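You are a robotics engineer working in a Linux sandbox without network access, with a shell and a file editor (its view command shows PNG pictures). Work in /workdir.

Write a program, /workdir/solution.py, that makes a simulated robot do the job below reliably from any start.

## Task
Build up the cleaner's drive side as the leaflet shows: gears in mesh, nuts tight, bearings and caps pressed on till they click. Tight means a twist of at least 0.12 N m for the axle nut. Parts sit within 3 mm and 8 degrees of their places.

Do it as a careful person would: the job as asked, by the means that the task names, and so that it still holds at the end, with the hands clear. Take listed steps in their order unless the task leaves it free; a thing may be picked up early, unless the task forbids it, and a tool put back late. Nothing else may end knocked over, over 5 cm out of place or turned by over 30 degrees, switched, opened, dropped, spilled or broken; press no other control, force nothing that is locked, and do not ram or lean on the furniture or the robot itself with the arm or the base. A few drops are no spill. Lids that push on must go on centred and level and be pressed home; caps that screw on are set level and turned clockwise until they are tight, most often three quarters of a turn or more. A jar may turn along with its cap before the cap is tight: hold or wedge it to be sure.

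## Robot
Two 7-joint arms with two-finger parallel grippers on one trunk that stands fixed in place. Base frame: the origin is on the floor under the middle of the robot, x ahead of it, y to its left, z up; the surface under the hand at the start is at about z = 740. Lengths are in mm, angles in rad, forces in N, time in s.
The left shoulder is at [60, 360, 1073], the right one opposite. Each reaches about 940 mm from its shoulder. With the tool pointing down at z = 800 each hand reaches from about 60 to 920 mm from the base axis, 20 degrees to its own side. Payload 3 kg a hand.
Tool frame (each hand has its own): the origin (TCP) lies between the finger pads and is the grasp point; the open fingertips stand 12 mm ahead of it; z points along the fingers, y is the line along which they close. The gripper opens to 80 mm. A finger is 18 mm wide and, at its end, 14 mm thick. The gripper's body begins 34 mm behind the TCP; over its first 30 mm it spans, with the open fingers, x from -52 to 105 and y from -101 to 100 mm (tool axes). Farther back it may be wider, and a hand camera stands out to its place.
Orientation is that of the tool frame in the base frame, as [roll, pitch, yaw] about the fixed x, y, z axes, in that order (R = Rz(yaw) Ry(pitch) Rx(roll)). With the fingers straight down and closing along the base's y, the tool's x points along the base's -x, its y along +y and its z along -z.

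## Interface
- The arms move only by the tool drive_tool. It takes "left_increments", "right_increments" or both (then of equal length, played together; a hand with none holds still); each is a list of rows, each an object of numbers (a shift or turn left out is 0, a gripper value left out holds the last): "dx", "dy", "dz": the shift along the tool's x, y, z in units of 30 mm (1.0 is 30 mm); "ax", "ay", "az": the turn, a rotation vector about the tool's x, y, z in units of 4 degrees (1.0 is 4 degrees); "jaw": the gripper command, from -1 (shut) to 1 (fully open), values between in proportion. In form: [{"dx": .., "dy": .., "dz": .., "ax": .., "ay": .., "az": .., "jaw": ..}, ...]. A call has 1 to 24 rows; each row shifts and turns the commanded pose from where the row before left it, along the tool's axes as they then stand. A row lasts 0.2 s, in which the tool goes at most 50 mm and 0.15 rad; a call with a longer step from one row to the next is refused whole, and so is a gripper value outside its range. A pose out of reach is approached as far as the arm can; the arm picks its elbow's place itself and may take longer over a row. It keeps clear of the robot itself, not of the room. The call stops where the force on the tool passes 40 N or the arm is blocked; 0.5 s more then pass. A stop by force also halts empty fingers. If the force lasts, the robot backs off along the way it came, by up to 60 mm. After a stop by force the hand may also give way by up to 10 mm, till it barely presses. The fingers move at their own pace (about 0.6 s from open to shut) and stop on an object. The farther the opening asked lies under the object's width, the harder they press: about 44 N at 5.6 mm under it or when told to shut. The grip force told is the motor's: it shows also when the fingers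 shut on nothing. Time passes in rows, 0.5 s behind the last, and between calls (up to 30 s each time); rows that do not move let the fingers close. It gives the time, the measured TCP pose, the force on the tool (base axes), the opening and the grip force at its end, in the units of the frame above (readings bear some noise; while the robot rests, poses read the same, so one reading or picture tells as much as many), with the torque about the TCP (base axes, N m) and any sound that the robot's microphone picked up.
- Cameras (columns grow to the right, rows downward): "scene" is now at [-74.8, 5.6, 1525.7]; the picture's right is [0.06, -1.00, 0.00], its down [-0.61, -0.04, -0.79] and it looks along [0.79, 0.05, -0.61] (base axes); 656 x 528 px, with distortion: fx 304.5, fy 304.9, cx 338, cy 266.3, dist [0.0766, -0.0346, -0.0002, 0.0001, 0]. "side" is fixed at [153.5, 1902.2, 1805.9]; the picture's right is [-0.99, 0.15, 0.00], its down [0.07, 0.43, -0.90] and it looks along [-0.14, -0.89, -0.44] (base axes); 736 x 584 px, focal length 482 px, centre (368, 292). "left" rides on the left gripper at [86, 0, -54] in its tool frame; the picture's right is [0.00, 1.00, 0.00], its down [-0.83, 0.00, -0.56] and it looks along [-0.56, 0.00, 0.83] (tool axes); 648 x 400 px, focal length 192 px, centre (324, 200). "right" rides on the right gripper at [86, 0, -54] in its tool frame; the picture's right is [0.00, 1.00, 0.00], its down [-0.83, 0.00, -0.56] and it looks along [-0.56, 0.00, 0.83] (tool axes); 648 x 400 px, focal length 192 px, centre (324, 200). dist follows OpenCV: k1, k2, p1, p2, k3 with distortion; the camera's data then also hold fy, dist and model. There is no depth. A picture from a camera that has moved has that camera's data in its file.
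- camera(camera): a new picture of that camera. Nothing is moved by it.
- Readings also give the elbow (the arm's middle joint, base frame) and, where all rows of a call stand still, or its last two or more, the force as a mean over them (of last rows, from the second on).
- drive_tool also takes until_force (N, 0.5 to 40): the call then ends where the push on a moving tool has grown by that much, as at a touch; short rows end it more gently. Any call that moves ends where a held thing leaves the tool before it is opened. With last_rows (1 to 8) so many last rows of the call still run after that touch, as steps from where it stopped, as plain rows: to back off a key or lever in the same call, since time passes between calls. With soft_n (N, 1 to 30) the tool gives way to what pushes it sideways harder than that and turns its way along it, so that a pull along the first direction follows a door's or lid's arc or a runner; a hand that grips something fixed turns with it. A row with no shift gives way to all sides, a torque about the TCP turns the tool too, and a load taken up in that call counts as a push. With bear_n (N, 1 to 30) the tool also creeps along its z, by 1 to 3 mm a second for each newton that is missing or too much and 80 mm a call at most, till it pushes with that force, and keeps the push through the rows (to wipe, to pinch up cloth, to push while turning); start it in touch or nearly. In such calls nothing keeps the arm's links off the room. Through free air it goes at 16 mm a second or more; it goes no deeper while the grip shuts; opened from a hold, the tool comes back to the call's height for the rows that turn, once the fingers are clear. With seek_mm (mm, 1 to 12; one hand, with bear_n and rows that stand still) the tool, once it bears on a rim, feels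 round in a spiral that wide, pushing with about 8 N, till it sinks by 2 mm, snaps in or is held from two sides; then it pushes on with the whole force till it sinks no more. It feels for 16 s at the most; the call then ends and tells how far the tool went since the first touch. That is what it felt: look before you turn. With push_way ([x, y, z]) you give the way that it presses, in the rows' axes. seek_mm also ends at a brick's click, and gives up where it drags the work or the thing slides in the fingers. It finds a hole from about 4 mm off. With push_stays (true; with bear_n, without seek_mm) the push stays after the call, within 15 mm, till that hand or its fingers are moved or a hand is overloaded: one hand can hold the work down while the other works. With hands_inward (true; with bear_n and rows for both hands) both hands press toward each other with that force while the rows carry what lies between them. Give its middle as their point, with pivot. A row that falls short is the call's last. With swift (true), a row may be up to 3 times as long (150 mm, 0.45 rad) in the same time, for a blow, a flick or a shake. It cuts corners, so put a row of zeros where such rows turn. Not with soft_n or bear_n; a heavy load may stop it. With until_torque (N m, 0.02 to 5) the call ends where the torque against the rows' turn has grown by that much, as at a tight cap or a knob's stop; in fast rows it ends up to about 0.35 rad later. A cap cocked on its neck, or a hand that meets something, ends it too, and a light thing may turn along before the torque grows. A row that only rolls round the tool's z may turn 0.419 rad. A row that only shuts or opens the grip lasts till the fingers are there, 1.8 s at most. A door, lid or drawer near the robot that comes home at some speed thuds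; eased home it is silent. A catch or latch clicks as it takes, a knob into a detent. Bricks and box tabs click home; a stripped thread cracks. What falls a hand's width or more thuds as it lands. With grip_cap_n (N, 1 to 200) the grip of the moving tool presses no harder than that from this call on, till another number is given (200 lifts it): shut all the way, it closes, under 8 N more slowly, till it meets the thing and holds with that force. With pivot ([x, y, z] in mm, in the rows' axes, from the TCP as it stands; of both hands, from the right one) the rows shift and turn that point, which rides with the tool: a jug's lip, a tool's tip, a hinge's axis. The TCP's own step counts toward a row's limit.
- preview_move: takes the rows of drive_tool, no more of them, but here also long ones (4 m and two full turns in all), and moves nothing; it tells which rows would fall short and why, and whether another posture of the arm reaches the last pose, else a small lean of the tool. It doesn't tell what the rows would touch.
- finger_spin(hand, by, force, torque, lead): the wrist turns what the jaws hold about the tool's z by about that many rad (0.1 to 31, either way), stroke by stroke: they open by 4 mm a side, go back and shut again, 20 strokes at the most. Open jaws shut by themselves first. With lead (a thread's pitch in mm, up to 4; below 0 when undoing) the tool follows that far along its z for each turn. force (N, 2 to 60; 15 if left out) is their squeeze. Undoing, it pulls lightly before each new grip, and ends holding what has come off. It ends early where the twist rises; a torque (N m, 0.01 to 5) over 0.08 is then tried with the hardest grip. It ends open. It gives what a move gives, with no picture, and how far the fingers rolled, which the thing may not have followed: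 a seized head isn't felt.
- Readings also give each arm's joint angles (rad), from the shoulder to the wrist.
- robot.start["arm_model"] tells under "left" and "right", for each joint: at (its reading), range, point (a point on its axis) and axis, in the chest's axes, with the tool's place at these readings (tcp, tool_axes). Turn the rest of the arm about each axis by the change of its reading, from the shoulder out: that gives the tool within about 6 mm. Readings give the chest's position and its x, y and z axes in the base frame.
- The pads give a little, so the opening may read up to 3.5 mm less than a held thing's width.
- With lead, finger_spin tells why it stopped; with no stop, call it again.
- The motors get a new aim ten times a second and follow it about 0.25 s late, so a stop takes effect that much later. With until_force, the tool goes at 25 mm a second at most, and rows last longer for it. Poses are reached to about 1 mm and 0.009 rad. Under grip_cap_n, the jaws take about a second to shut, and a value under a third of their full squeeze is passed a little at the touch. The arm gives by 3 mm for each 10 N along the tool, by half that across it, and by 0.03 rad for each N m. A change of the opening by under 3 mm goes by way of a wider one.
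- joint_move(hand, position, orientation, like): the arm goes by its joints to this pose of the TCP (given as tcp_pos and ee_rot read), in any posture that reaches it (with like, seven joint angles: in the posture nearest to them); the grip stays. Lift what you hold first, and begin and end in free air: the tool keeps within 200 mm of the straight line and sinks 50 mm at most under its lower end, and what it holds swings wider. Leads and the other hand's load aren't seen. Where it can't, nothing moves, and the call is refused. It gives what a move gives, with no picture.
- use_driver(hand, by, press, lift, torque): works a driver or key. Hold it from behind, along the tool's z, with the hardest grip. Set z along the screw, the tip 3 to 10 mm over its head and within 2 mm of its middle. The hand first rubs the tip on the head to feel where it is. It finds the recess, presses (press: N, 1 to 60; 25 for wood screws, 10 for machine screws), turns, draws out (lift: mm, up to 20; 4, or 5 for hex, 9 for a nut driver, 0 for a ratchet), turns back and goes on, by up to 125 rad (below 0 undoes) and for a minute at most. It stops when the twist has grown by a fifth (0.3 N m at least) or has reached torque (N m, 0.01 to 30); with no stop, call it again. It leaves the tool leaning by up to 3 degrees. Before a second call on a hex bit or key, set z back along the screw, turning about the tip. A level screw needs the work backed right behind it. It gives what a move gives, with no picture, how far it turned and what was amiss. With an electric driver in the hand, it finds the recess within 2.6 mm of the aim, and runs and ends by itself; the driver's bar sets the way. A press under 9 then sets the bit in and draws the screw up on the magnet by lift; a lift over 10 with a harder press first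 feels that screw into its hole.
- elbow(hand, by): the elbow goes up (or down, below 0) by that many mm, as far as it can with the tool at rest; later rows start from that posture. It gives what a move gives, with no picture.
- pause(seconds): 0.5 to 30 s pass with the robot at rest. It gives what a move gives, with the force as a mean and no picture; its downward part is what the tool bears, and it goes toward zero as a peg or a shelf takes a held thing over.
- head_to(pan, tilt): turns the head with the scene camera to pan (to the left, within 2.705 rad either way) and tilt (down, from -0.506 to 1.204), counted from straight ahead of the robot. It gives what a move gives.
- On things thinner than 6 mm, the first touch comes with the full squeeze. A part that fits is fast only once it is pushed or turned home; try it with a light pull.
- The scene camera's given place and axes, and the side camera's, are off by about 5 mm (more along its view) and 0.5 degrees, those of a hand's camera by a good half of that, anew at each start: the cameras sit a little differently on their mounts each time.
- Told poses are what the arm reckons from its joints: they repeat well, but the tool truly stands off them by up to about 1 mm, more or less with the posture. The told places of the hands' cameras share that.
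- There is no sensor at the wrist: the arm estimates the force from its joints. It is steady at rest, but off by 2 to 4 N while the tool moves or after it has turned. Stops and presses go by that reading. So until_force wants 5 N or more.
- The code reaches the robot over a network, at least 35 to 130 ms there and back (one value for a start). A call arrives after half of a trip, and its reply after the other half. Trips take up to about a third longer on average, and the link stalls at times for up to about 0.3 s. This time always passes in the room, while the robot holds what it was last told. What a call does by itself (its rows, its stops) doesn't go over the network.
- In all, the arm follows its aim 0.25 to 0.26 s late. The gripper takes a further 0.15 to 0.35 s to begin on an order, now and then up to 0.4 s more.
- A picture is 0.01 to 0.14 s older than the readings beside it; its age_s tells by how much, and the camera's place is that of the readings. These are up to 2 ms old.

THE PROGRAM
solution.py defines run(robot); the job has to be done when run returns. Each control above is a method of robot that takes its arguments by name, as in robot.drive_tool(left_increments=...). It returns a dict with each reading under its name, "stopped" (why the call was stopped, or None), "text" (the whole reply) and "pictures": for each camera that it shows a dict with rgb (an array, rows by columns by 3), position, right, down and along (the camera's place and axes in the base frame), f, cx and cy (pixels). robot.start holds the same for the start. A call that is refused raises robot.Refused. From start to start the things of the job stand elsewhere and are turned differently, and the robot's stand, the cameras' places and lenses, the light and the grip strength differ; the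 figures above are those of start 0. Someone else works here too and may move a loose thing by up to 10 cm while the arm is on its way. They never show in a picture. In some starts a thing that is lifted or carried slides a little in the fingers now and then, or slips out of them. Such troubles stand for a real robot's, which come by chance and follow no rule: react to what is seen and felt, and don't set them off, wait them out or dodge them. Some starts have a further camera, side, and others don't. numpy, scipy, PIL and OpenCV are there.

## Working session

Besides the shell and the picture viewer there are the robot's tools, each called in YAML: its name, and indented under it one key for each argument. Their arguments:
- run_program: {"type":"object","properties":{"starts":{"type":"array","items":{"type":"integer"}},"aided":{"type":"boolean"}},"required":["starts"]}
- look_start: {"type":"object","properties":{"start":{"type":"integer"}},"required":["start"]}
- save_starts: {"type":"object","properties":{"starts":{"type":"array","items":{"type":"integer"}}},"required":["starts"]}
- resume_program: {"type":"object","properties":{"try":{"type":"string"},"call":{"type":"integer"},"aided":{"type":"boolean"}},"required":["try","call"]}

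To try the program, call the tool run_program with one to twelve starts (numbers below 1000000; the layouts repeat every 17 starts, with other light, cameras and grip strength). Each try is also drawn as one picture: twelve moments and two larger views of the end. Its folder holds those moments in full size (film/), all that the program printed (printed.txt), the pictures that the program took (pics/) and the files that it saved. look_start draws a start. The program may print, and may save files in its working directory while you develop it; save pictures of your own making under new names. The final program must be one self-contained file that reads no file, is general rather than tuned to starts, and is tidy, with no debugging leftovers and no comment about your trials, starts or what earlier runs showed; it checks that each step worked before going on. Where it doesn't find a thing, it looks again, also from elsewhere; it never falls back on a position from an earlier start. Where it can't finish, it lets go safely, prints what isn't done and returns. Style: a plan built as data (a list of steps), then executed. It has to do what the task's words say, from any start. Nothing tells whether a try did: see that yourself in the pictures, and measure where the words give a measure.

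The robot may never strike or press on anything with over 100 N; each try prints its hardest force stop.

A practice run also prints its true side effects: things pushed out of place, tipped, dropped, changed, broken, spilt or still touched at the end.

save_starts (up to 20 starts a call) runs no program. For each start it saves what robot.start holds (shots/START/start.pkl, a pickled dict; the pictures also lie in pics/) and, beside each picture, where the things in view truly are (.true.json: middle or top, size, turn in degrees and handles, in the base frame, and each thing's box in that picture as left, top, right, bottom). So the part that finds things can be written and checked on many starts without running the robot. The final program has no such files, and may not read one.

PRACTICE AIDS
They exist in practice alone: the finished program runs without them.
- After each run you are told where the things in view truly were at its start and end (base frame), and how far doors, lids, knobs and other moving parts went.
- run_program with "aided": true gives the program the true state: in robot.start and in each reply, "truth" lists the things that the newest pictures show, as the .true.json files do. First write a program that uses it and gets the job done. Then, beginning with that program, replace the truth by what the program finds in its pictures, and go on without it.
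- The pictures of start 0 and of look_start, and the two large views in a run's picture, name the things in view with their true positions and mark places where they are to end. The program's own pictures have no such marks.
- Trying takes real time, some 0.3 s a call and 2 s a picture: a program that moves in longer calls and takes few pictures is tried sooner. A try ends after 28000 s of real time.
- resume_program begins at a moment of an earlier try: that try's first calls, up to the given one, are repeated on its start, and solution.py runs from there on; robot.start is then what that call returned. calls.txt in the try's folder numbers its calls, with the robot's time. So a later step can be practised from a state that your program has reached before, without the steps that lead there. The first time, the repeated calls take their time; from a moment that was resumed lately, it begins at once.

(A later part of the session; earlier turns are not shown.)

```bash
cd /workdir && cat src/c_vision.py
```

```text
# ------------------------------------------------------------------ pictures

FIELD = np.array([(470, -660), (1050, 660)])    # the corners of what the arms can reach of the table
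FIELD_CORE = grid(np.arange(600, 930, 5), np.arange(-420, 420, 5))
LEAST_SCORES = {'cover': 0.6, 'large gear': 0.6, 'wheel': 0.3}


def camera_pose(picture):
    return rigid(picture['position'], np.array([picture[k] for k in ('right', 'down', 'along')]).T)


def sample(image, pixels, mode=cv2.INTER_LINEAR):
    return cv2.remap(image, pixels.astype(np.float32), None, mode)


def paint(image, pixels, value):
    cv2.fillConvexPoly(image, cv2.convexHull(pixels.round().astype(np.int32)), float(value))


def wood_tint(tints):
    """The commonest of the warmer tints."""
    warmth = tints[:, :2].sum(1)
    apart = length(tints[:, :2] - np.median(tints[warmth >= np.median(warmth), :2], 0))
    return np.median(tints[apart < apart.min() + 0.15], 0)


def colours(tint):
    """For each colour, how surely a tint shows it."""
    red, yellow, light = np.moveaxis(tint, -1, 0)
    grey = ramp(red + yellow, -0.05, -0.2) * ramp(red, -0.42, -0.3) * ramp(yellow, -0.55, -0.42)
    return {
        'wood': ramp(abs(red), 0.16, 0.08) * ramp(abs(yellow - 0.02), 0.18, 0.1),
        'grey': grey,
        'black': ramp(red, -0.25, -0.17) * ramp(light + 5 * (red + yellow).clip(-0.14, 0), -0.9, -1.2),
        'white': grey * ramp(light, -0.3, -0.05),
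        'brass': ramp(red, -0.3, -0.18) * ramp(red, 0.45, 0.3) * ramp(yellow + 0.5 * light.clip(0), 0.02, 0.2),
        'green': ramp(red, -0.2, -0.35) * ramp(yellow, -0.3, -0.15),
        'red': ramp(red - yellow, 0.2, 0.4) * ramp(red, 0.05, 0.2),
        'blue': ramp(red, -0.21, -0.3) * ramp(yellow, -0.2, -0.32),
    }


class View:
    """A hand camera's picture; its tint is its colour relative to the wood of the table."""

    def __init__(self, picture, told_mount, correction, opening, table):
        self.told = camera_pose(picture)
        self.tool = self.told @ np.linalg.inv(told_mount)
        self.pose = self.told @ nudge(correction)
        self.f, self.centre = picture['f'], np.array([picture['cx'], picture['cy']]) - 0.5
        self.rgb = picture['rgb'].astype(np.float32)
        self.clear = np.ones(self.rgb.shape[:2], np.float32)
        self.hide(apply(self.tool, grid((-25, 25), (-105, 105), (-60, -32))))
        for side in (-1, 1):
            pad = grid((-11, 11), side * (opening / 2 + np.array([-1, 17])), (-8, 14))
            root = grid((-13, 13), side * (opening / 2 + np.array([2, 30])), (-36, -24))
            self.hide(apply(self.tool, np.vstack([pad, root])))
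        log = np.log(self.rgb + 8)
        tint = np.dstack([log[..., 0] - log[..., 1], log[..., 1] - log[..., 2], log.mean(2)])
        pixels = self.project(at_height(FIELD_CORE, table))
        seen = sample(tint, pixels)[sample(self.clear, pixels) > 0.99]
        self.tint = tint - wood_tint(seen if len(seen) > 50 else tint[::4, ::4].reshape(-1, 3))

    @property
    def eye(self):
        return self.pose[:3, 3]

    def hide(self, body):
        """Marks what lies behind a convex body, given by points, as not to be seen."""
        paint(self.clear, self.project(body.reshape(-1, 3)), 0)

    def without(self, bodies):
        view = copy.copy(self)
        view.clear = self.clear.copy()
        for body in bodies:
            view.hide(body)
        return view

    def project(self, points, pose=None):
        pose = self.pose if pose is None else pose
        local = (points - pose[:3, 3]) @ pose[:3, :3]
        return self.centre + self.f * local[..., :2] / np.maximum(local[..., 2:], 1)


# ------------------------------------------------------------------ fitting shapes to edges

@dataclass
class Edges:
    points: np.ndarray
    tangents: np.ndarray    # counter-clockwise round the thing, as the camera sees it
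    blue: np.ndarray        # which of them have blue on their inside and none on their outside

    def moved(self, matrix):
        return Edges(apply(matrix, self.points), self.tangents @ matrix[:3, :3].T, self.blue)

    def only(self, which):
        return Edges(self.points[which], self.tangents[which], self.blue[which])


def make_edges(points, tangents, blue=False):
    points = np.reshape(points, (-1, 3))
    return Edges(points, np.reshape(tangents, (-1, 3)), np.full(len(points), blue))


def join_edges(pieces):
    return Edges(*(np.concatenate([getattr(p, key) for p in pieces]) for key in ('points', 'tangents', 'blue')))


def ring_edges(radius, z, centre=(0, 0), arc=(0, 2 * math.pi)):
    angles = np.linspace(*arc, max(12, round(min(radius, 20) * (arc[1] - arc[0]) / 2)), endpoint=False)
    return make_edges(at_height(centre + radius * unit(angles), z), at_height(unit(angles + math.pi / 2), 0))


def flank_edges(place, radius, foot, top, eye):
    """The two sides of an upright cylinder."""
    toward = eye[:2] - place
    bearing, aside = math.atan2(toward[1], toward[0]), math.acos(radius / max(length(toward), radius))
    rows = [(side, z) for side in (1, -1) for z in np.arange(foot + 2, top - 1, 3)]
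    return make_edges([(*(place + radius * unit(bearing + side * aside)), z) for side, z in rows],
                      [(0, 0, -side) for side, z in rows])


def line_edges(a, b, z, trim, blue=False):
    along = (b - a) / length(b - a)
    steps = np.arange(trim, length(b - a) - trim + 0.1, 3)[:, None]
    return make_edges(at_height(a + steps * along, z), np.tile([*along, 0], (len(steps), 1)), blue)


def sides(outline):
    return zip(outline, np.roll(outline, -1, 0))


def frame_edges(eye, covered=()):
    """The frame's silhouette against the table, and the studs at all places that aren't covered."""
    pieces = []
    for a, b in sides(FRAME_OUTLINE):
        outward = (b - a)[::-1] * (1, -1) / length(b - a)
        slant = (a - eye[:2]) @ outward / eye[2]
        if a[1] == b[1] and slant * (RIB_TOP - PLATE_TOP) > RIB_INSET:
            pieces.append(line_edges(a - RIB_INSET * outward, b - RIB_INSET * outward, RIB_TOP, 9, True))
        else:
            pieces.append(line_edges(a, b, PLATE_TOP if slant > 0 else PLATE_FOOT, 9, True))
    for place, radius, foot, top in STUDS:
        if place not in covered:
            pieces.append(ring_edges(radius, top, place))
            if length(eye[:2] - place) > 0.25 * eye[2]:
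                pieces.append(flank_edges(np.array(place), radius, foot, top, eye))
    return join_edges(pieces)


def part_edges(name):
    kind = KINDS[name]
    pieces = [ring_edges(radius, z) for radius, z in kind.rings if z > 0]
    if name == 'cover':
        pieces += [line_edges(a, b, kind.face, 2) for a, b in sides(COVER_OUTLINE)]
        pieces += [line_edges(a, b, kind.height, 2) for a, b in sides(COVER_HANDLE)]
        for side, out in ((1, 0), (-1, math.pi)):
            pieces += [ring_edges(COVER_EAR_RADIUS, kind.face, (side * COVER_EAR, 0), (out - 2.2, out + 2.2)),
                       ring_edges(COVER_HOLE_RADIUS, kind.face, (side * COVER_EAR, 0))]
    return join_edges(pieces)


def edge_pixels(view, pose, edges):
    """Where the edge points are in a picture, and their normals there."""
    pixels = view.project(edges.points, pose)
    along = view.project(edges.points + 0.1 * edges.tangents, pose) - pixels
    return pixels, along[:, ::-1] * (-1, 1) / (length(along)[:, None] + 1e-9)


def find_edges(view, pose, edges, reach):
    """Looks across each edge point for the edge: its pixel, its normal, whether seen and found."""
    pixels, normals = edge_pixels(view, pose, edges)
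    steps = np.arange(-reach - 2, reach + 2.01, 0.25)
    lines = pixels[:, None] + steps[:, None] * normals[:, None]
    slope = 4 * gaussian_filter1d(sample(view.rgb, lines, cv2.INTER_CUBIC), 2, axis=1, order=1)
    strength = np.where(edges.blue[:, None], slope[..., 0] - slope[..., 2], length(slope))
    peaks = (strength > np.roll(strength, 1, 1)) & (strength >= np.roll(strength, -1, 1)) & (abs(steps) <= reach)
    best = np.argmax(peaks * strength * np.exp(-0.5 * (steps / reach) ** 2), 1).clip(1, len(steps) - 2)
    before, peak, after = (strength[np.arange(len(best)), best + i] for i in (-1, 0, 1))
    found = peaks[np.arange(len(best)), best] & (peak > np.where(edges.blue, 7, 4))
    offset = steps[best] + found * 0.125 * (before - after) / np.minimum(before - 2 * peak + after, -1e-6)
    seen = sample(view.clear, lines[:, ::4]).min(1) > 0.99
    return pixels + offset[:, None] * normals, normals, seen, seen & found


def fit(model, spread, reaches):
    """Moves a model onto the edges of the pictures, looking for them ever nearer by.

    model(values) lists (view, camera pose, edges); the values start at zero, and spread is how far
    each may be off.  Returns the values and the share of visible edge points that agree with them.
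    """
    spread = np.array(spread, float)
    values = np.zeros(len(spread))
    for reach in reaches:
        marks = [find_edges(*entry, reach) for entry in model(values)]
        seen, found = (np.concatenate([mark[i] for mark in marks]) for i in (2, 3))

        def misses(trial):
            return np.concatenate([((view.project(edges.points, pose) - mark[0]) * mark[1]).sum(1)
                                   for (view, pose, edges), mark in zip(model(trial), marks)])[found]

        miss = misses(values)
        slopes = np.column_stack([(misses(values + step) - miss) * 1e4 for step in np.diag(spread) * 1e-4])
        change = np.zeros(len(values))
        for _ in range(6):
            weights = 2 / (1 + ((miss + slopes @ change) / (reach / 2.5)) ** 2) ** 2
            change = np.linalg.solve(slopes.T @ (slopes * weights[:, None]) + np.eye(len(values)),
                                     -values / spread - slopes.T @ (weights * miss))
        values = values + change * spread
    return values, np.sum(abs(miss + slopes @ change) < 0.8) / max(seen.sum(), 12)


def fit_shape(view, edges, placement, spread, reaches):
    """Fits a rigid shape; returns its placement and how well it agrees."""
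    values, agree = fit(lambda v: [(view, view.pose, edges.moved(placement @ nudge(v)))], spread, reaches)
    return placement @ nudge(values), agree


def contrasts(view, edges):
    """For each edge point: how clearly the picture has an edge there, whether it is seen, and its normal."""
    pixels, normals = edge_pixels(view, view.pose, edges)
    pairs = pixels[:, None] + np.array([[-0.8], [0.8]]) * normals[:, None]
    steps = length(np.diff(sample(view.tint, pairs), axis=1)[:, 0])
    return np.tanh(4 * steps), sample(view.clear, pairs).min(1) > 0.99, normals


def sag_of(view, name, placement):
    """How far a part in the fingers is seen to have slid down from its placement."""
    kind, pieces = KINDS[name], [part_edges(name)]
    if kind.zones and not kind.teeth:
        toward = eye_in(placement, view)
        pieces.append(ring_edges(kind.rings[0][0], 0, arc=math.atan2(toward[1], toward[0]) + np.array([-0.9, 0.9])))

    def sharpness(sag):
        contrast, seen, normals = contrasts(view, join_edges(pieces).moved(placement @ rigid((0, 0, -sag))))
        weights = abs(normals[:, 1]) * seen
        return weights @ contrast / max(weights.sum(), 5)

    return max(np.arange(-2, 7, 0.25), key=sharpness)


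def eye_in(placement, view):
    return apply(np.linalg.inv(placement), view.eye)


def fit_camera(views, frame):
    """The camera's offset from its told place and the frame's placement, from views all round."""
    shapes = [frame_edges(eye_in(frame, view)) for view in views]

    def model(values):
        return [(view, view.told @ nudge(values[:6]), shape.moved(frame @ nudge(values[6:])))
                for view, shape in zip(views, shapes)]

    values, agree = fit(model, (3, 3, 6, 0.01, 0.01, 0.01, 8, 8, 0.05, 0.001, 0.001, 0.05),
                        (18, 14, 12, 9, 9, 6, 6, 4, 2.5, 2, 2))
    return values[:6], frame @ nudge(values[6:]), agree


def fit_fingers(views):
    """How far the middle between the open fingers lies beside the told TCP, along their line."""
    views = [view.without([]) for view in views]
    for view in views:
        view.clear[:] = 1

    def model(values):
        pads = [make_edges([(x, values[0] + side * (40 + values[1]), z) for x, z in line], [along] * len(line))
                for side in (-1, 1) for line, along in (([(x, 12) for x in range(-6, 7, 2)], (1, 0, 0)),
                                                        ([(-9, z) for z in range(-6, 10, 2)], (0, 0, 1)))]
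        return [(view, view.pose, join_edges(pads).moved(view.tool)) for view in views]

    print('  fingers', fit(model, (1.5, 2), (5, 3, 2))) #D
    return fit(model, (1.5, 2), (5, 3, 2))[0][0]


# ------------------------------------------------------------------ finding things on the table

@dataclass(eq=False)
class Part:
    name: str
    xy: np.ndarray
    yaw: float = 0.0
    score: float = 0.0

    def __post_init__(self):
        self.kind = KINDS.get(self.name)

    def clashes(self, other):
        """Whether the two are too near each other to be both there."""
        return length(self.xy - other.xy) < max(self.kind.core + other.kind.core, 20 * (self.name == other.name))

    def could_be(self, other):
        return self.name == other.name and length(self.xy - other.xy) < 25


class TopView:
    """Pictures redrawn as seen from straight above, true to scale at one height."""

    def __init__(self, views, area, z, scale=1):
        self.scale = scale
        self.xy = grid(*(np.arange(low, high, scale) for low, high in np.transpose(area)))
        self.tint = np.zeros((*self.xy.shape[:2], 3), np.float32)
        self.quality = np.zeros(self.xy.shape[:2], np.float32)
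        points = at_height(self.xy, z).astype(np.float32)
        for view in views:
            pixels = view.project(points, view.pose.astype(np.float32))
            steepness = (view.eye[2] - z) / length(points - view.eye.astype(np.float32))
            quality = steepness * (sample(view.clear, pixels) > 0.99)
            better = quality > self.quality
            self.tint[better], self.quality[better] = sample(view.tint, pixels)[better], quality[better]
        self.seen = self.quality > 0.55
        self.colours = colours(self.tint)
        smooth = cv2.GaussianBlur(self.tint, (0, 0), 0.6)
        gradient = np.gradient(smooth, axis=0) + 1j * np.gradient(smooth, axis=1)
        self.grain = (gradient ** 2).sum(2) / ((abs(gradient) ** 2).sum(2) + (0.06 * scale) ** 2)

    def offsets(self, radius):
        steps = np.arange(-math.ceil(radius / self.scale), math.ceil(radius / self.scale) + 1) * self.scale
        return grid(steps, steps)

    def total(self, image, kernel):
        """The sum of the image under the kernel, set at each place in turn; what is unseen counts 0."""
        return cv2.filter2D((image * self.seen).astype(np.float32), -1, kernel.astype(np.float32),
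                            borderType=cv2.BORDER_CONSTANT)

    def share(self, colour, zone):
        return self.total(self.colours[colour], zone / zone.sum())

    def looks(self, inner, outer, look):
        """How much the ring round each place has a colour, is plain or round, or has so many teeth."""
        offsets = self.offsets(outer + 1) @ (1, 1j)
        zone = ramp(abs(offsets), inner - 0.5, inner + 0.5) * ramp(abs(offsets), outer + 0.5, outer - 0.5)
        if look in self.colours:
            return self.share(look, zone)
        if look == 'plain':
            return self.total(1 - abs(self.grain) ** 2, zone / zone.sum())
        wave = zone / zone.sum() * np.exp(1j * (2 if look == 'round' else look) * np.angle(offsets))
        if look == 'round':
            return self.total(self.grain.real, wave.real) + self.total(self.grain.imag, wave.imag)
        return np.tanh(length(np.dstack([self.total(self.tint[..., i], part) for i in range(3)
                                         for part in (wave.real, wave.imag)])) / 0.06)


def find_round(top, name):
    score = np.prod([top.looks(*zone).clip(0) for zone in KINDS[name].zones], 0) ** 0.5
    peaks = np.argwhere((score == maximum_filter(score, 15)) & (score > 0.15))
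    return [Part(name, top.xy[i, j], 0.0, score[i, j]) for i, j in peaks]


def find_blue(top, name, outside, radius, turns):
    """The best match for a blue shape on wood; outside(points) is the distance from its outline."""
    best = Part(name, top.xy[0, 0])
    for yaw in np.linspace(0, math.pi, turns, endpoint=False):
        distance = outside(top.offsets(radius + 16) @ turn_z(yaw)[:2, :2])
        score = top.share('blue', distance < 0) * top.share('wood', (distance > 2) & (distance < 14))
        i, j = np.unravel_index(score.argmax(), score.shape)
        if score[i, j] > best.score:
            best = Part(name, top.xy[i, j], yaw, score[i, j])
    return best


def find_parts(views, area, table):
    """The parts that stand on the table within the area; where two kinds match, the better one."""
    found = [find_blue(TopView(views, area, table + KINDS['cover'].face, 2), 'cover', outside_cover, 54, 24)]
    (near, right), (far, left) = area
    for y, face in itertools.product(np.arange(right, left - 120, 400), {kind.face for kind in KINDS.values()}):
        strip = TopView(views, [(near, y), (far, min(y + 520, left))], table + face)
        found += [part for name, kind in KINDS.items() if kind.zones and kind.face == face
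                  for part in find_round(strip, name)]
    parts = []
    for part in sorted(found, key=lambda p: -p.score):
        if part.score > LEAST_SCORES.get(part.name, 0.4) and not any(map(part.clashes, parts)):
            parts.append(part)
    return parts


def pattern_yaw(view, placement, radii, z, fold, look):
    """The yaw of a pattern that is repeated fold times round a part; look(tint) is high on it."""
    angles = np.linspace(0, 2 * math.pi, 360, endpoint=False)
    points = at_height(np.multiply.outer(np.linspace(*radii, 5), unit(angles)), z)
    pixels = view.project(apply(placement, points))
    seen = sample(view.clear, pixels) > 0.99
    values = look(sample(view.tint, pixels))
    wave = np.sum((values - np.sum(values * seen) / max(seen.sum(), 1)) * seen * np.exp(1j * fold * angles))
    print('   pattern', fold, round(math.degrees(wrap(yaw_of(placement) + np.angle(wave) / fold, 2 * math.pi / fold)), 1), round(abs(wave) / max(seen.sum(), 1), 3)) #D
    return yaw_of(placement) + np.angle(wave) / fold


def pin_down(view, part, table):
    """Gives a part that was found its exact place and turn, from a view from close above."""
    kind = part.kind
    placement, _ = fit_shape(view, part_edges(part.name), standing(part.xy, table, part.yaw),
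                             (2, 2, 0.05, 0.001, 0.001, 0.1 if part.name == 'cover' else 1e-4), (4, 2.5, 2))
    part.xy, part.yaw = placement[:2, 3], yaw_of(placement)
    if part.name == 'wheel':
        part.yaw = pattern_yaw(view, placement, (24, 36), 31, 8, lambda tint: tint[..., 2])
    elif kind.teeth:
        colour = kind.zones[1][2]
        part.yaw = pattern_yaw(view, placement, (kind.radius - 4.5, kind.radius - 1.5), kind.face, kind.teeth,
                               lambda tint: colours(tint)[colour])
    if part.name == 'pinion':
        corner = pattern_yaw(view, placement, (4, 5.2), kind.face, 6, lambda tint: -tint[..., 2])
        part.yaw += math.pi / 6 * round((corner - part.yaw) / (math.pi / 6))
    return part


# ------------------------------------------------------------------ finding what has fallen

PATCH = 48                  # half the side of the patch in which a silhouette is matched, in its pixels


def signs_of(view, colour, known):
    """For each pixel: up to 1 where it shows the colour unexplained, and below 0 where it doesn't show it.

    known lists the things that are known to be there, lowest first, as (points, colours).
    """
    unexplained = np.ones_like(view.clear)
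    for body, own in known:
        paint(unexplained, view.project(body), colour not in own)
    shows = colours(view.tint)[colour]
    return (view.clear * (shows * cv2.erode(unexplained, np.ones((5, 5))) - 0.6 * (1 - shows))).astype(np.float32)


def find_blobs(views, signs, area, table, kind):
    """The points over the area where most views show signs of the part, the clearest first."""
    step = max(3, kind.radius / 5)
    cells = grid(*(np.arange(low, high, step) for low, high in np.transpose(area)), table + np.arange(4, 80, step))
    votes, counts = np.zeros((2, *cells.shape[:3]))
    for view, image in zip(views, signs):
        pixels = view.project(cells.reshape(len(cells), -1, 3))
        votes += sample(image, pixels).reshape(votes.shape)
        counts += sample(view.clear, pixels).reshape(votes.shape)
    near, wide = (gaussian_filter(votes / counts.clip(2), (size, size, 1), mode='nearest')
                  for size in np.array([0.45, 1.5]) * kind.radius / step)
    score = near - wide
    peaks = (score == maximum_filter(score, 7)) & (score > 0.12)
    print('  blobs', [(*(c - (0, 0, table)).round().tolist(), round(float(v), 2)) for c, v in zip(cells[peaks][np.argsort(-score[peaks])][:5], np.sort(score[peaks])[::-1])]) #D
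    return cells[peaks][np.argsort(-score[peaks])]


def postures(name):
    """Orientations of a part, some 15 degrees apart."""
    most, yaws = (2, np.arange(12) * math.pi / 12) if name == 'cover' else (12 if KINDS[name].stack else 6, [0])
    return [turn_z(way) @ turn_y(tilt) @ turn_z(yaw - way) for tilt in np.arange(most + 1) * math.pi / 12
            for way in np.linspace(0, 2 * math.pi, max(1, round(24 * math.sin(tilt))), endpoint=False) for yaw in yaws]


def unsupported(lowest, floors):
    """How far a part's lowest point is under the lowest floor beneath it, or over the highest."""
    return abs(lowest - np.clip(lowest, floors[0] - 1, floors[1] + 1))


def match_silhouette(views, signs, name, middle, reach, floors):
    """For each posture, the placement near the middle that the signs fill best; as (fill, placement), best first."""
    kind = KINDS[name]
    bodies = [rims(*solid) - (0, 0, kind.height / 2) for solid in kind.solids]
    middles = middle + reach * grid(*[np.linspace(-1, 1, 17)] * 3).reshape(289, 17, 3)
    patches = []
    for view, image in zip(views, signs):
        centre = view.project(middle)
        bounds = middle + (kind.radius + reach) * np.vstack([np.eye(3), -np.eye(3)])
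        zoom = PATCH / abs(view.project(bounds) - centre).max()
        pixels = centre + grid(*[np.arange(-PATCH, PATCH + 1)] * 2)[..., ::-1] / zoom
        patches.append((view, centre - PATCH / zoom, zoom, sample(cv2.GaussianBlur(image, (0, 0), 0.5 / zoom), pixels)))
    matches = []
    for axes in postures(name):
        total, area = 0, 0
        for view, corner, zoom, patch in patches:
            mask = np.zeros_like(patch)
            for body in bodies:
                paint(mask, (view.project(middle + body @ axes.T) - corner) * zoom, 1)
            total += sample(cv2.filter2D(patch, -1, mask, borderType=cv2.BORDER_CONSTANT),
                            (view.project(middles) - corner) * zoom)
            area += mask.sum()
        total = total - 0.1 * area * unsupported(middles[..., 2] + (np.vstack(bodies) @ axes[2]).min(), floors)
        best = middles.reshape(-1, 3)[total.argmax()]
        matches.append((total.max(), total.max() / max(area, 1), rigid(best - axes[:, 2] * kind.height / 2, axes)))
    return [match[1:] for match in sorted(matches, key=lambda match: -match[0])]


def visible_edges(name, eye):
    """The edges of a part that are seen from a point, all in the part's own axes."""
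    kind = KINDS[name]
    if name == 'cover':
        return part_edges(name)
    rings = {*kind.rings, *((radius, 0) for radius, _ in kind.rings if not kind.stack),
             *((radius, z) for radius, *ends in kind.stack for z in ends)}
    edges = join_edges([*(ring_edges(*ring) for ring in sorted(rings)),
                        *(flank_edges(np.array(place), *step, eye) for place, *step in kind.solids if not kind.teeth)])
    rays = (eye - edges.points) / length(eye - edges.points)[:, None]
    on_rays = edges.points[:, None] + np.geomspace(1, 90, 24)[:, None] * rays[:, None]
    return edges.only(~kind.holds(on_rays, -0.6).any(1))


def fit_fallen(views, name, placement, floors):
    """Fits a part in any posture to the edges; returns how strongly they bear it out, and its placement."""
    for reaches in ((5, 3.5), (2.5, 2)):
        shapes = [visible_edges(name, eye_in(placement, view)) for view in views]
        values, agree = fit(lambda v: [(view, view.pose, shape.moved(placement @ nudge(v)))
                                       for view, shape in zip(views, shapes)], (2, 2, 2, 0.1, 0.1, 0.1), reaches)
        placement = placement @ nudge(values)
    marks = [contrasts(view, shape.moved(placement)) for view, shape in zip(views, shapes)]
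    support = sum(np.sum((contrast - 0.4) * seen) for contrast, seen, _ in marks)
    lowest = min(apply(placement, rims(*solid))[:, 2].min() for solid in KINDS[name].solids)
    return support - 40 * unsupported(lowest, floors), agree, placement


def open_end_down(views, placement):
    """A cap's placement, turned over if need be so that its foot is the end with the dark hole."""
    height, evidence = KINDS['cap'].height, 0
    for view, (z, way) in itertools.product(views, ((0, -1), (height, 1))):
        toward = eye_in(placement, view) - (0, 0, z)
        rings = at_height(np.multiply.outer((1, 2, 5.5, 6.5), unit(np.arange(12) * math.pi / 6)), z)
        light = sample(view.tint, view.project(apply(placement, rings)))[..., 2].mean(1)
        print('   end', z, round(way * toward[2] / length(toward), 2), light) #D
        evidence -= way * max(0, way * toward[2] / length(toward) - 0.2) * (light @ (-0.5, -0.5, 0.5, 0.5) - 0.12)
    return placement if evidence >= 0 else placement @ rigid((0, 0, height), turn_y(math.pi))


def find_posture(views, signs, name, middle, floors):
    """The placement of a part that lies in any way round about a point, if one does."""
    kind = KINDS[name]
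    for reach in (12 + kind.radius / 3, 4 + kind.radius / 10):
        matches = match_silhouette(views, signs, name, middle, reach, floors)
        fill, best = matches[0]
        middle = apply(best, np.array([0, 0, kind.height / 2]))
    axes = np.array([placement[:3, 2] for _, placement in matches])
    rivals = {0, np.argmax(axes[:, 2] > 0.99)}
    if kind.stack:
        rivals |= {np.argmax(axes @ axes[0] < -0.8), np.argmin(axes[:, 2])}
    fits = [fit_fallen(views, name, matches[rival][1], floors) for rival in sorted(rivals)]
    print('  fallen', name, middle, best[:3, 2], 'fill', round(float(fill), 2), [(round(float(s)), round(float(a), 2), apply(p, np.array([0, 0, kind.height / 2 - 0])).round(1).tolist(), p[:3, 2].round(2).tolist()) for s, a, p in fits]) #D
    _, agree, placement = max(fits, key=lambda result: result[0])
    if fill < 0.2 or agree < 0.4:
        return None
    return open_end_down(views, placement) if name == 'cap' else placement
```

```bash
cd /workdir && cat src/g_build.py src/f_retrieve.py
```

```text
# ------------------------------------------------------------------ fitting the parts

TRIES, PATIENCE = 10, 3600  # how often a step is tried, and till what time
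SURE_SAG = 2.3              # a slide in the fingers that the camera tells for sure
SLACK = {'': 2.5, 'press': 1.5, 'tighten': 6}   # how far over its let-go height a part may stop, by its finish
SEATED = 3.3                # how far the fingertips may find it off its seat
NUT_TORQUE, NUT_LEAD = 0.2, 1.25


class Builder(Retriever):
    """Fits the parts to the frame."""

    def __init__(self, robot):
        super().__init__(robot)
        self.done = []

    # -------- into the hand

    def assign(self, name):
        """For each step that is left of a kind: the hand and the part that serve it with the least work."""
        place = self.place
        steps = [step for step in PLAN if step.name == name and step not in place.fitted]
        parts = sorted((part for part in place.loose if part.name == name), key=lambda part: -part.score)[:len(steps)]
        steps = steps[:len(parts)]

        def work(step, part, hand):
            target = place.on_frame(step.place)
            return (length(part.xy - target) + 1000 * (hand.spare_reach(part.xy) < -8)
                    + 1000 * max(0, -8 - hand.spare_reach(target)) + max(0, 40 - hand.spare_reach(target)))

        options = [[(step, min(self.hands, key=lambda hand: work(step, part, hand)), part)
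                    for step, part in zip(steps, order)] for order in itertools.permutations(parts)]
        return min(options, key=lambda option: sum(work(step, part, hand) for step, hand, part in option))

    def fetch_far_parts(self):
        for _ in PLAN:
            far = [(part, hand) for name in KINDS for _, hand, part in self.assign(name)
                   if max(h.spare_reach(part.xy) for h in self.hands) < -8]
            if not far:
                return
            self.shift(*far[0])

    def take_for(self, step):
        """Gets a part for the step into the hand that is to fit it."""
        if not self.assign(step.name):
            self.take_stock(self.survey_views())
        for _ in range(6):
            if not self.assign(step.name):
                raise Missing('is not to be seen', step.name, None)
            _, hand, part = self.assign(step.name)[0]
            if self.best_grip(hand, part, True)[0] < math.inf:
                self.pick(hand, part, True)
                return hand
            self.shift(part, hand)
        raise Trouble(f'the {step.name} could not be brought within reach')

    def station_pose(self, hand, step):
        """The pose in which the hand lets go of its part."""
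        place, fold = self.place, KINDS[step.name].fold
        target = place.on_frame(step.place)
        turn = yaw_of(place.seat(step)) - yaw_of(hand.tool @ hand.load.placement)
        yaws = hand.yaws(target, hand.pose[3] + turn, 2 * math.pi / (fold or 36))
        poses = [hand.pose_with_load_at((*target, place.table + step.let_go), yaw) for yaw in yaws]
        cost, pose = self.best_pose(hand, poses, hand.width + 6, extra=lambda pose: self.poor_view(hand, pose))
        print('  station', step, cost, pose) #D
        if cost == math.inf:
            raise Trouble(f'there is no room to fit the {step}')
        return pose

    # -------- onto the pin

    def mount(self, hand, step):
        place = self.place
        pose = self.station_pose(hand, step)
        self.fit_frame(hand, self.look_at(hand, pose[:2], step.entry, pose[3]))
        pose = self.station_pose(hand, step)
        self.travel(hand, with_z(pose, pose[2] + step.entry - step.let_go + 10))
        view = hand.look()
        sag = sag_of(view, step.name, view.tool @ hand.load.placement)
        print('  sag', sag) #D
        for each in self.hands:
            each.clicked = False
        try:
            hand.line_up(hand.load.placement[:3, 3], place.on_frame(step.place))
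            self.feed(hand, step, pose[2], SLACK[step.finish] + (sag if sag > SURE_SAG else 0))
        except Missing:
            print(f'the {step.name} left the fingers over its pin')
        if step.finish == 'tighten' and hand.load:
            hand.load = None
        else:
            hand.release(6)
        place.fitted.append(step)

    def feed(self, hand, step, z, slack):
        """Lowers the part along its pin till the hand is at z; where it is held up, it feels round or turns it."""
        kind, felt_at = KINDS[step.name], math.inf
        twists = [2 * math.pi / kind.fold * share for share in (1 / 2, -1 / 4, -1 / 2)] if kind.teeth else []
        while (left := hand.lower(z, 9)) > slack and not hand.clicked:
            print('  left', left) #D
            if left < felt_at - 2:
                felt_at = left
                hand.drive([{}] * 3, bear_n=8, seek_mm=3)
            elif left < 5:
                break
            elif twists:
                hand.rise(2)
                hand.move(hand.pose + (0, 0, 0, twists.pop(0), 0))
            else:
                raise Trouble(f'the {step.name} does not go onto its place')
        print('  fed', left) #D
        if felt_at < math.inf:
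            dragged = (hand.tool @ hand.load.placement)[:2, 3] - self.place.on_frame(step.place)
            self.place.frame = rigid((*dragged, 0)) @ self.place.frame

    # -------- making it fast and checking it

    def top_of(self, step, foot):
        """The height of the TCP at which the fingertips touch a part with its foot at that height."""
        return self.place.table + foot + KINDS[step.name].height + TIP_AT_TOUCH

    def hand_over_place(self, step, look):
        """An empty hand that stands right over the step's place."""
        place = self.place
        target = place.on_frame(step.place)
        hand = min(self.hands, key=lambda hand: length(hand.position[:2] - target))
        if look or length(hand.position[:2] - target) > 6:
            hand = max(self.hands, key=lambda hand: hand.spare_reach(target))
            yaws = hand.yaws(target, yaw_of(place.seat(step)), math.pi if step.name == 'cover' else math.pi / 18)
            opening = KINDS[step.name].grip_width + FINGER_ROOM
            poses = [np.array([*target, self.top_of(step, step.let_go) + 2, yaw, 0]) for yaw in yaws]
            _, pose = self.best_pose(hand, poses, opening, extra=lambda pose: self.poor_view(hand, pose))
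            if pose is None:
                raise Trouble(f'the {step} is out of reach')
            self.fit_frame(hand, self.look_at(hand, target, step.entry, pose[3]))
            pose[:3] = *place.on_frame(step.place), self.top_of(step, step.entry) + 4
            self.travel(hand, hand.centred(pose), opening)
        return hand

    def feel_top(self, hand, step):
        """Sets the fingertips on the part; tells how far it stands over its seat."""
        height = KINDS[step.name].height
        above = max(self.top_of(step, step.let_go) + 8, self.top_of(step, step.entry - height) + 4, hand.position[2])
        hand.move(with_z(hand.pose, above), 15)
        hand.jaw(13 if step.entry > step.seat + height else 0)
        hand.move(hand.centred(np.array([*self.place.on_frame(step.place), above, hand.pose[3], 0])))
        return hand.lower(self.top_of(step, step.seat) - 6, 7, 2) - 6

    def press(self, hand, step):
        """Presses on till the part clicks; tells how far it then stands over its seat, and whether it is fast."""
        proud = self.feel_top(hand, step)
        print('  felt', proud) #D
        if proud < -SEATED:
            return proud, False
        for force in (15, 30, 30):
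            hand.drive([{}] * 6, bear_n=force)
            if clicked := any(each.clicked for each in self.hands):
                break
        proud = hand.position[2] - self.top_of(step, step.seat)
        hand.ease_off()
        return proud, clicked or abs(proud) < 1.2

    def spin(self, hand, way):
        """Turns the nut on (way 1) till it is tight, or off (way -1); tells what stopped that."""
        for _ in range(3):
            reply = hand.command(hand.robot.finger_spin, hand=hand.side, by=way * 31, force=15, lead=way * NUT_LEAD,
                                 torque=NUT_TORQUE if way > 0 else 2 * NUT_TORQUE)
            if reply['stopped']:
                return reply['stopped']
        return ''

    def tighten(self, hand, step):
        """Tightens the nut; tells how far it then stands over its seat, and whether it is tight."""
        if abs(hand.width - KINDS['nut'].grip_width) > 3:
            proud = self.feel_top(hand, step)
            if proud < -SEATED:
                return proud, False
            self.grip_on_pin(hand, step, proud)
        tight = 'torque asked for' in self.spin(hand, 1)
        return self.feel_top(hand, step), tight

    def grip_on_pin(self, hand, step, proud):
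        """Brings the open fingers down beside a part that stands so far over its seat."""
        kind = KINDS[step.name]
        hand.move(with_z(hand.pose, self.top_of(step, step.seat + proud) + 4), 15)
        hand.jaw(kind.grip_width + 8)
        hand.lower(self.place.table + step.seat + proud + kind.grip_low + TIP, 9)

    def take_back(self, hand, step, proud):
        self.grip_on_pin(hand, step, proud)
        placement = np.linalg.inv(hand.tool) @ self.place.seat(step) @ rigid((0, 0, proud))
        if step.finish == 'tighten':
            self.spin(hand, -1)
        hand.jaw(0)
        self.place.fitted.remove(step)
        if hand.width < KINDS[step.name].grip_width - 4:
            raise Missing('is not on its pin', step.name, hand.position[:2])
        hand.load = Load(Part(step.name, hand.position[:2], score=1), placement, hand.width, 0)
        self.free_hands()
        raise Missing('did not go home', step.name, self.place.loose.pop().xy)

    def see_spacer(self, hand, step):
        """The axle keeps the fingertips from reaching a spacer, so that is known by its colour."""
        hand.move(with_z(hand.pose, self.place.table + step.entry + TIP + 12), 20, 60)
        view, span = hand.look(), np.arange(-12, 12.1)
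        patch = apply(self.place.seat(step), at_height(grid(span, span), KINDS['spacer'].height))
        share = colours(sample(view.tint, view.project(patch)))['brass'].mean()
        print('  spacer brass', share) #D
        return (0, True) if share > 0.04 else (-math.inf, False)

    def finish(self, step):
        """Makes a part that is on its pin fast, and checks that it is home; in doubt, again after a new look."""
        for look in (False, True):
            hand = self.hand_over_place(step, look)
            if step.name == 'spacer':
                proud, fast = self.see_spacer(hand, step)
            elif step.finish:
                proud, fast = getattr(self, step.finish)(hand, step)
            else:
                proud, fast = self.feel_top(hand, step), True
            print('  proud', proud, fast) #D
            hand.rise(15)
            if fast and abs(proud) < SEATED:
                return
        if proud < -SEATED:
            self.place.fitted.remove(step)
            raise Missing('is not on its pin', step.name, hand.position[:2])
        self.take_back(hand, step, proud)

    def do(self, step):
        if step not in self.place.fitted:
            self.mount(self.take_for(step), step)
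        self.finish(step)
        self.done.append(step)

    # -------- going through the plan

    def free_hands(self):
        """Gets both hands empty and clear of all things."""
        for hand in self.hands:
            if hand.load:
                over_all = self.place.table + AXLE_TOP + ROOM + 3 + hand.load.placement[2, 3]
                hand.move(with_z(hand.pose, max(hand.pose[2], over_all)), 15)
                hand.unwind()
                self.put_down(hand, hand)
            elif hand.pose[2] < self.place.table + CRUISE:
                hand.release()
                hand.move(with_z(hand.pose, self.place.table + CRUISE), 15)

    def recover(self, troubles):
        """Frees the hands and, if there is doubt, looks at the whole table again."""
        self.free_hands()
        trouble = troubles[-1]
        if isinstance(trouble, FrameLost) and self.oriented:
            self.refind_frame()
        elif isinstance(trouble, Missing):
            if not self.retrieve(trouble.name, trouble.xy):
                self.take_stock(self.survey_views())
        elif len(troubles) > 2 and self.oriented:
            self.take_stock(self.survey_views())

    def attempt(self, action, *args):
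        """Carries an action out, anew after each trouble; tells whether it got done."""
        troubles = []
        while len(troubles) < (TRIES if max(hand.reply['clock'] for hand in self.hands) < PATIENCE else 2):
            try:
                if troubles:
                    self.recover(troubles)
                mark(self, action, args) #D
                action(*args)
                return True
            except Trouble as trouble:
                troubles.append(trouble)
                print(f'{trouble}: trying again')
        return False

    def withdraw(self):
        self.free_hands()
        for hand in self.hands:
            self.park(hand)

    def let_go(self):
        """Sets down what is still held right where it is, and lifts the hands off."""
        for hand in self.hands:
            if hand.load:
                hand.lower(self.place.table + hand.load.placement[2, 3], 7)
                hand.release()
                hand.rise(CRUISE)

    def build(self):
        if all(map(self.attempt, (self.withdraw, self.get_bearings, self.bring_frame))):
            self.attempt(self.fetch_far_parts)
            for step in PLAN:
                if step not in self.done and not self.attempt(self.do, step):
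                    break
        if not self.attempt(self.withdraw):
            with contextlib.suppress(Trouble):
                self.let_go()
        left = [str(step) for step in PLAN if step not in self.done]
        print('Not done: ' + '; '.join(left) if left else 'The drive side is built up.')


def run(robot):
    Builder(robot).build()

# ------------------------------------------------------------------ getting back what has fallen

LEANS = np.radians([-48, -40, -30, -15, 0, 15, 30])
WIDE_LOOK = 120             # height of the TCP for a first look round
ROLLING_ROOM = 100


def span_of(part, line):
    """How askew fingers meet a part if they shut along a line, given in its axes, and its width between them."""
    x, y, z = line
    if part.name == 'cover':
        return min((math.hypot(x, z), part.kind.grip_width), (math.hypot(y, z), np.ptp(COVER_HANDLE[:, 0])))
    return min((abs(z), part.kind.grip_width), (math.hypot(x, y), part.kind.height))


class Retriever(Handler):
    """Finds a part wherever and however it has come to lie, and stands it upright on the table."""

    def views_round(self, xy, height):
        """Slanting views of a place from all sides."""
        hand, views = max(self.hands, key=lambda hand: hand.spare_reach(xy)), []
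        for turn in sorted((1, 0.5, 0, -0.5), reverse=hand.sign * (hand.pose[3] - hand.heading(xy)) < -0.8):
            pose = hand.within_reach([*xy, self.place.table + height, hand.heading(xy) - hand.sign * turn * math.pi, 0])
            self.travel(hand, with_z(pose, max(pose[2], self.place.clear_height(hand, pose, 80))), 80)
            views.append(hand.look())
        return views

    def inspect(self, name, point):
        """The placement of a part that lies round about the point, if one does."""
        place, kind = self.place, KINDS[name]
        views = self.views_round(point[:2], point[2] - place.table + 1.5 * kind.radius + 35)
        signs = [signs_of(view, kind.colour, place.coloured_bodies()) for view in views]
        blobs = find_blobs(views, signs, square(point[:2], 60), place.table, kind)
        middle = next((blob for blob in blobs if place.could_rest(blob, kind)), point)
        return find_posture(views, signs, name, middle, place.floors(middle[:2], kind.radius + 3))

    def search(self, name, xy):
        """Looks for a part round the place where it was lost, then over the whole table."""
        place, kind = self.place, KINDS[name]
        for near in (True, False)[xy is None:]:
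            views = self.views_round(xy, WIDE_LOOK + kind.radius) if near else sum(self.survey_views().values(), [])
            area, known = square(xy, 170) if near else FIELD, place.coloured_bodies()
            blobs = find_blobs(views, [signs_of(view, kind.colour, known) for view in views], area, place.table, kind)
            for blob in [blob for blob in blobs if place.could_rest(blob, kind)][:2]:
                if (placement := self.inspect(name, blob)) is not None:
                    return placement
        return None

    def fallen_grips(self, hand, part, placement):
        """The ways to take a fallen part, as (cost, hand, pose, opening, the pitch that best stands it up)."""
        kind, axis, cylinders = part.kind, placement[:3, 2], self.place.cylinders()
        spot = apply(placement, np.array([0, 0, (kind.grip_low + kind.height) / 2 - 1]))
        line = placement[:, 0] if part.name == 'cover' else axis
        for yaw in hand.yaws(spot[:2], math.atan2(line[1], line[0])):
            askew, width = span_of(part, unit(yaw + math.pi / 2) @ placement[:2, :3])
            opening = width + FINGER_ROOM + 2
            for pitch, aside, past in itertools.product(LEANS if askew < 0.3 else [], (0, -4, 4), (7, 4, 1, -2)):
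                pose = np.array([*spot, yaw, pitch])
                pose = hand.centred(pose - (*tool_axes(pose) @ (aside, 0, TIP - past), 0, 0))
                if not hand.reaches(pose, FULL_STRETCH) or kind.holds(
                        apply(np.linalg.inv(placement) @ tool_placement(pose), hand_points(opening)), 1.5).any():
                    continue
                costs = {lean: tilt_cost(tool_axes((0, 0, 0, yaw, lean)) @ tool_axes(pose).T @ axis) + 30 * abs(lean)
                         for lean in LEANS}
                yield (self.place.crowding(hand, pose, opening, cylinders) + min(costs.values()) + 300 * askew
                       + 50 * abs(pitch) + 5 * abs(aside) + 3 * (7 - past) ** 2,
                       hand, pose, opening, min(costs, key=costs.get))

    def pick_fallen(self, part, placement):
        options = [grip for hand in self.hands for grip in self.fallen_grips(hand, part, placement)]
        cost, hand, pose, opening, level_pitch = cheapest(options, [math.inf] * 5)
        print('  pick fallen', cost, pose, opening, level_pitch) #D
        if cost == math.inf:
            raise Trouble(f'there is no room to take the fallen {part.name}')
        top = apply(placement, part.kind.hull)[:, 2].max()
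        self.travel(hand, with_z(pose, top + tip_depth(pose[4]) + 6), opening)
        self.grip(hand, part, placement, pose, level_pitch, 6)
        return hand

    def retrieve(self, name, xy):
        """Tells whether the part now stands upright and free on the table."""
        placement = self.search(name, xy)
        for _ in range(5):
            if placement is None:
                break
            part = Part(name, placement[:2, 3], yaw_of(placement), 1)
            if placement[2, 2] > 0.9 and self.place.stands_free(part):
                self.place.loose.append(part)
                return True
            hand = self.pick_fallen(part, placement)
            self.put_down(hand, hand, [lambda spots: 50 - outside_by(self.place.extent, spots)], ROLLING_ROOM)
            xy = self.place.loose.pop().xy
            placement = self.inspect(name, at_height(xy, self.place.table + part.kind.height / 2))
            if placement is None:
                placement = self.search(name, xy)
        return False
```

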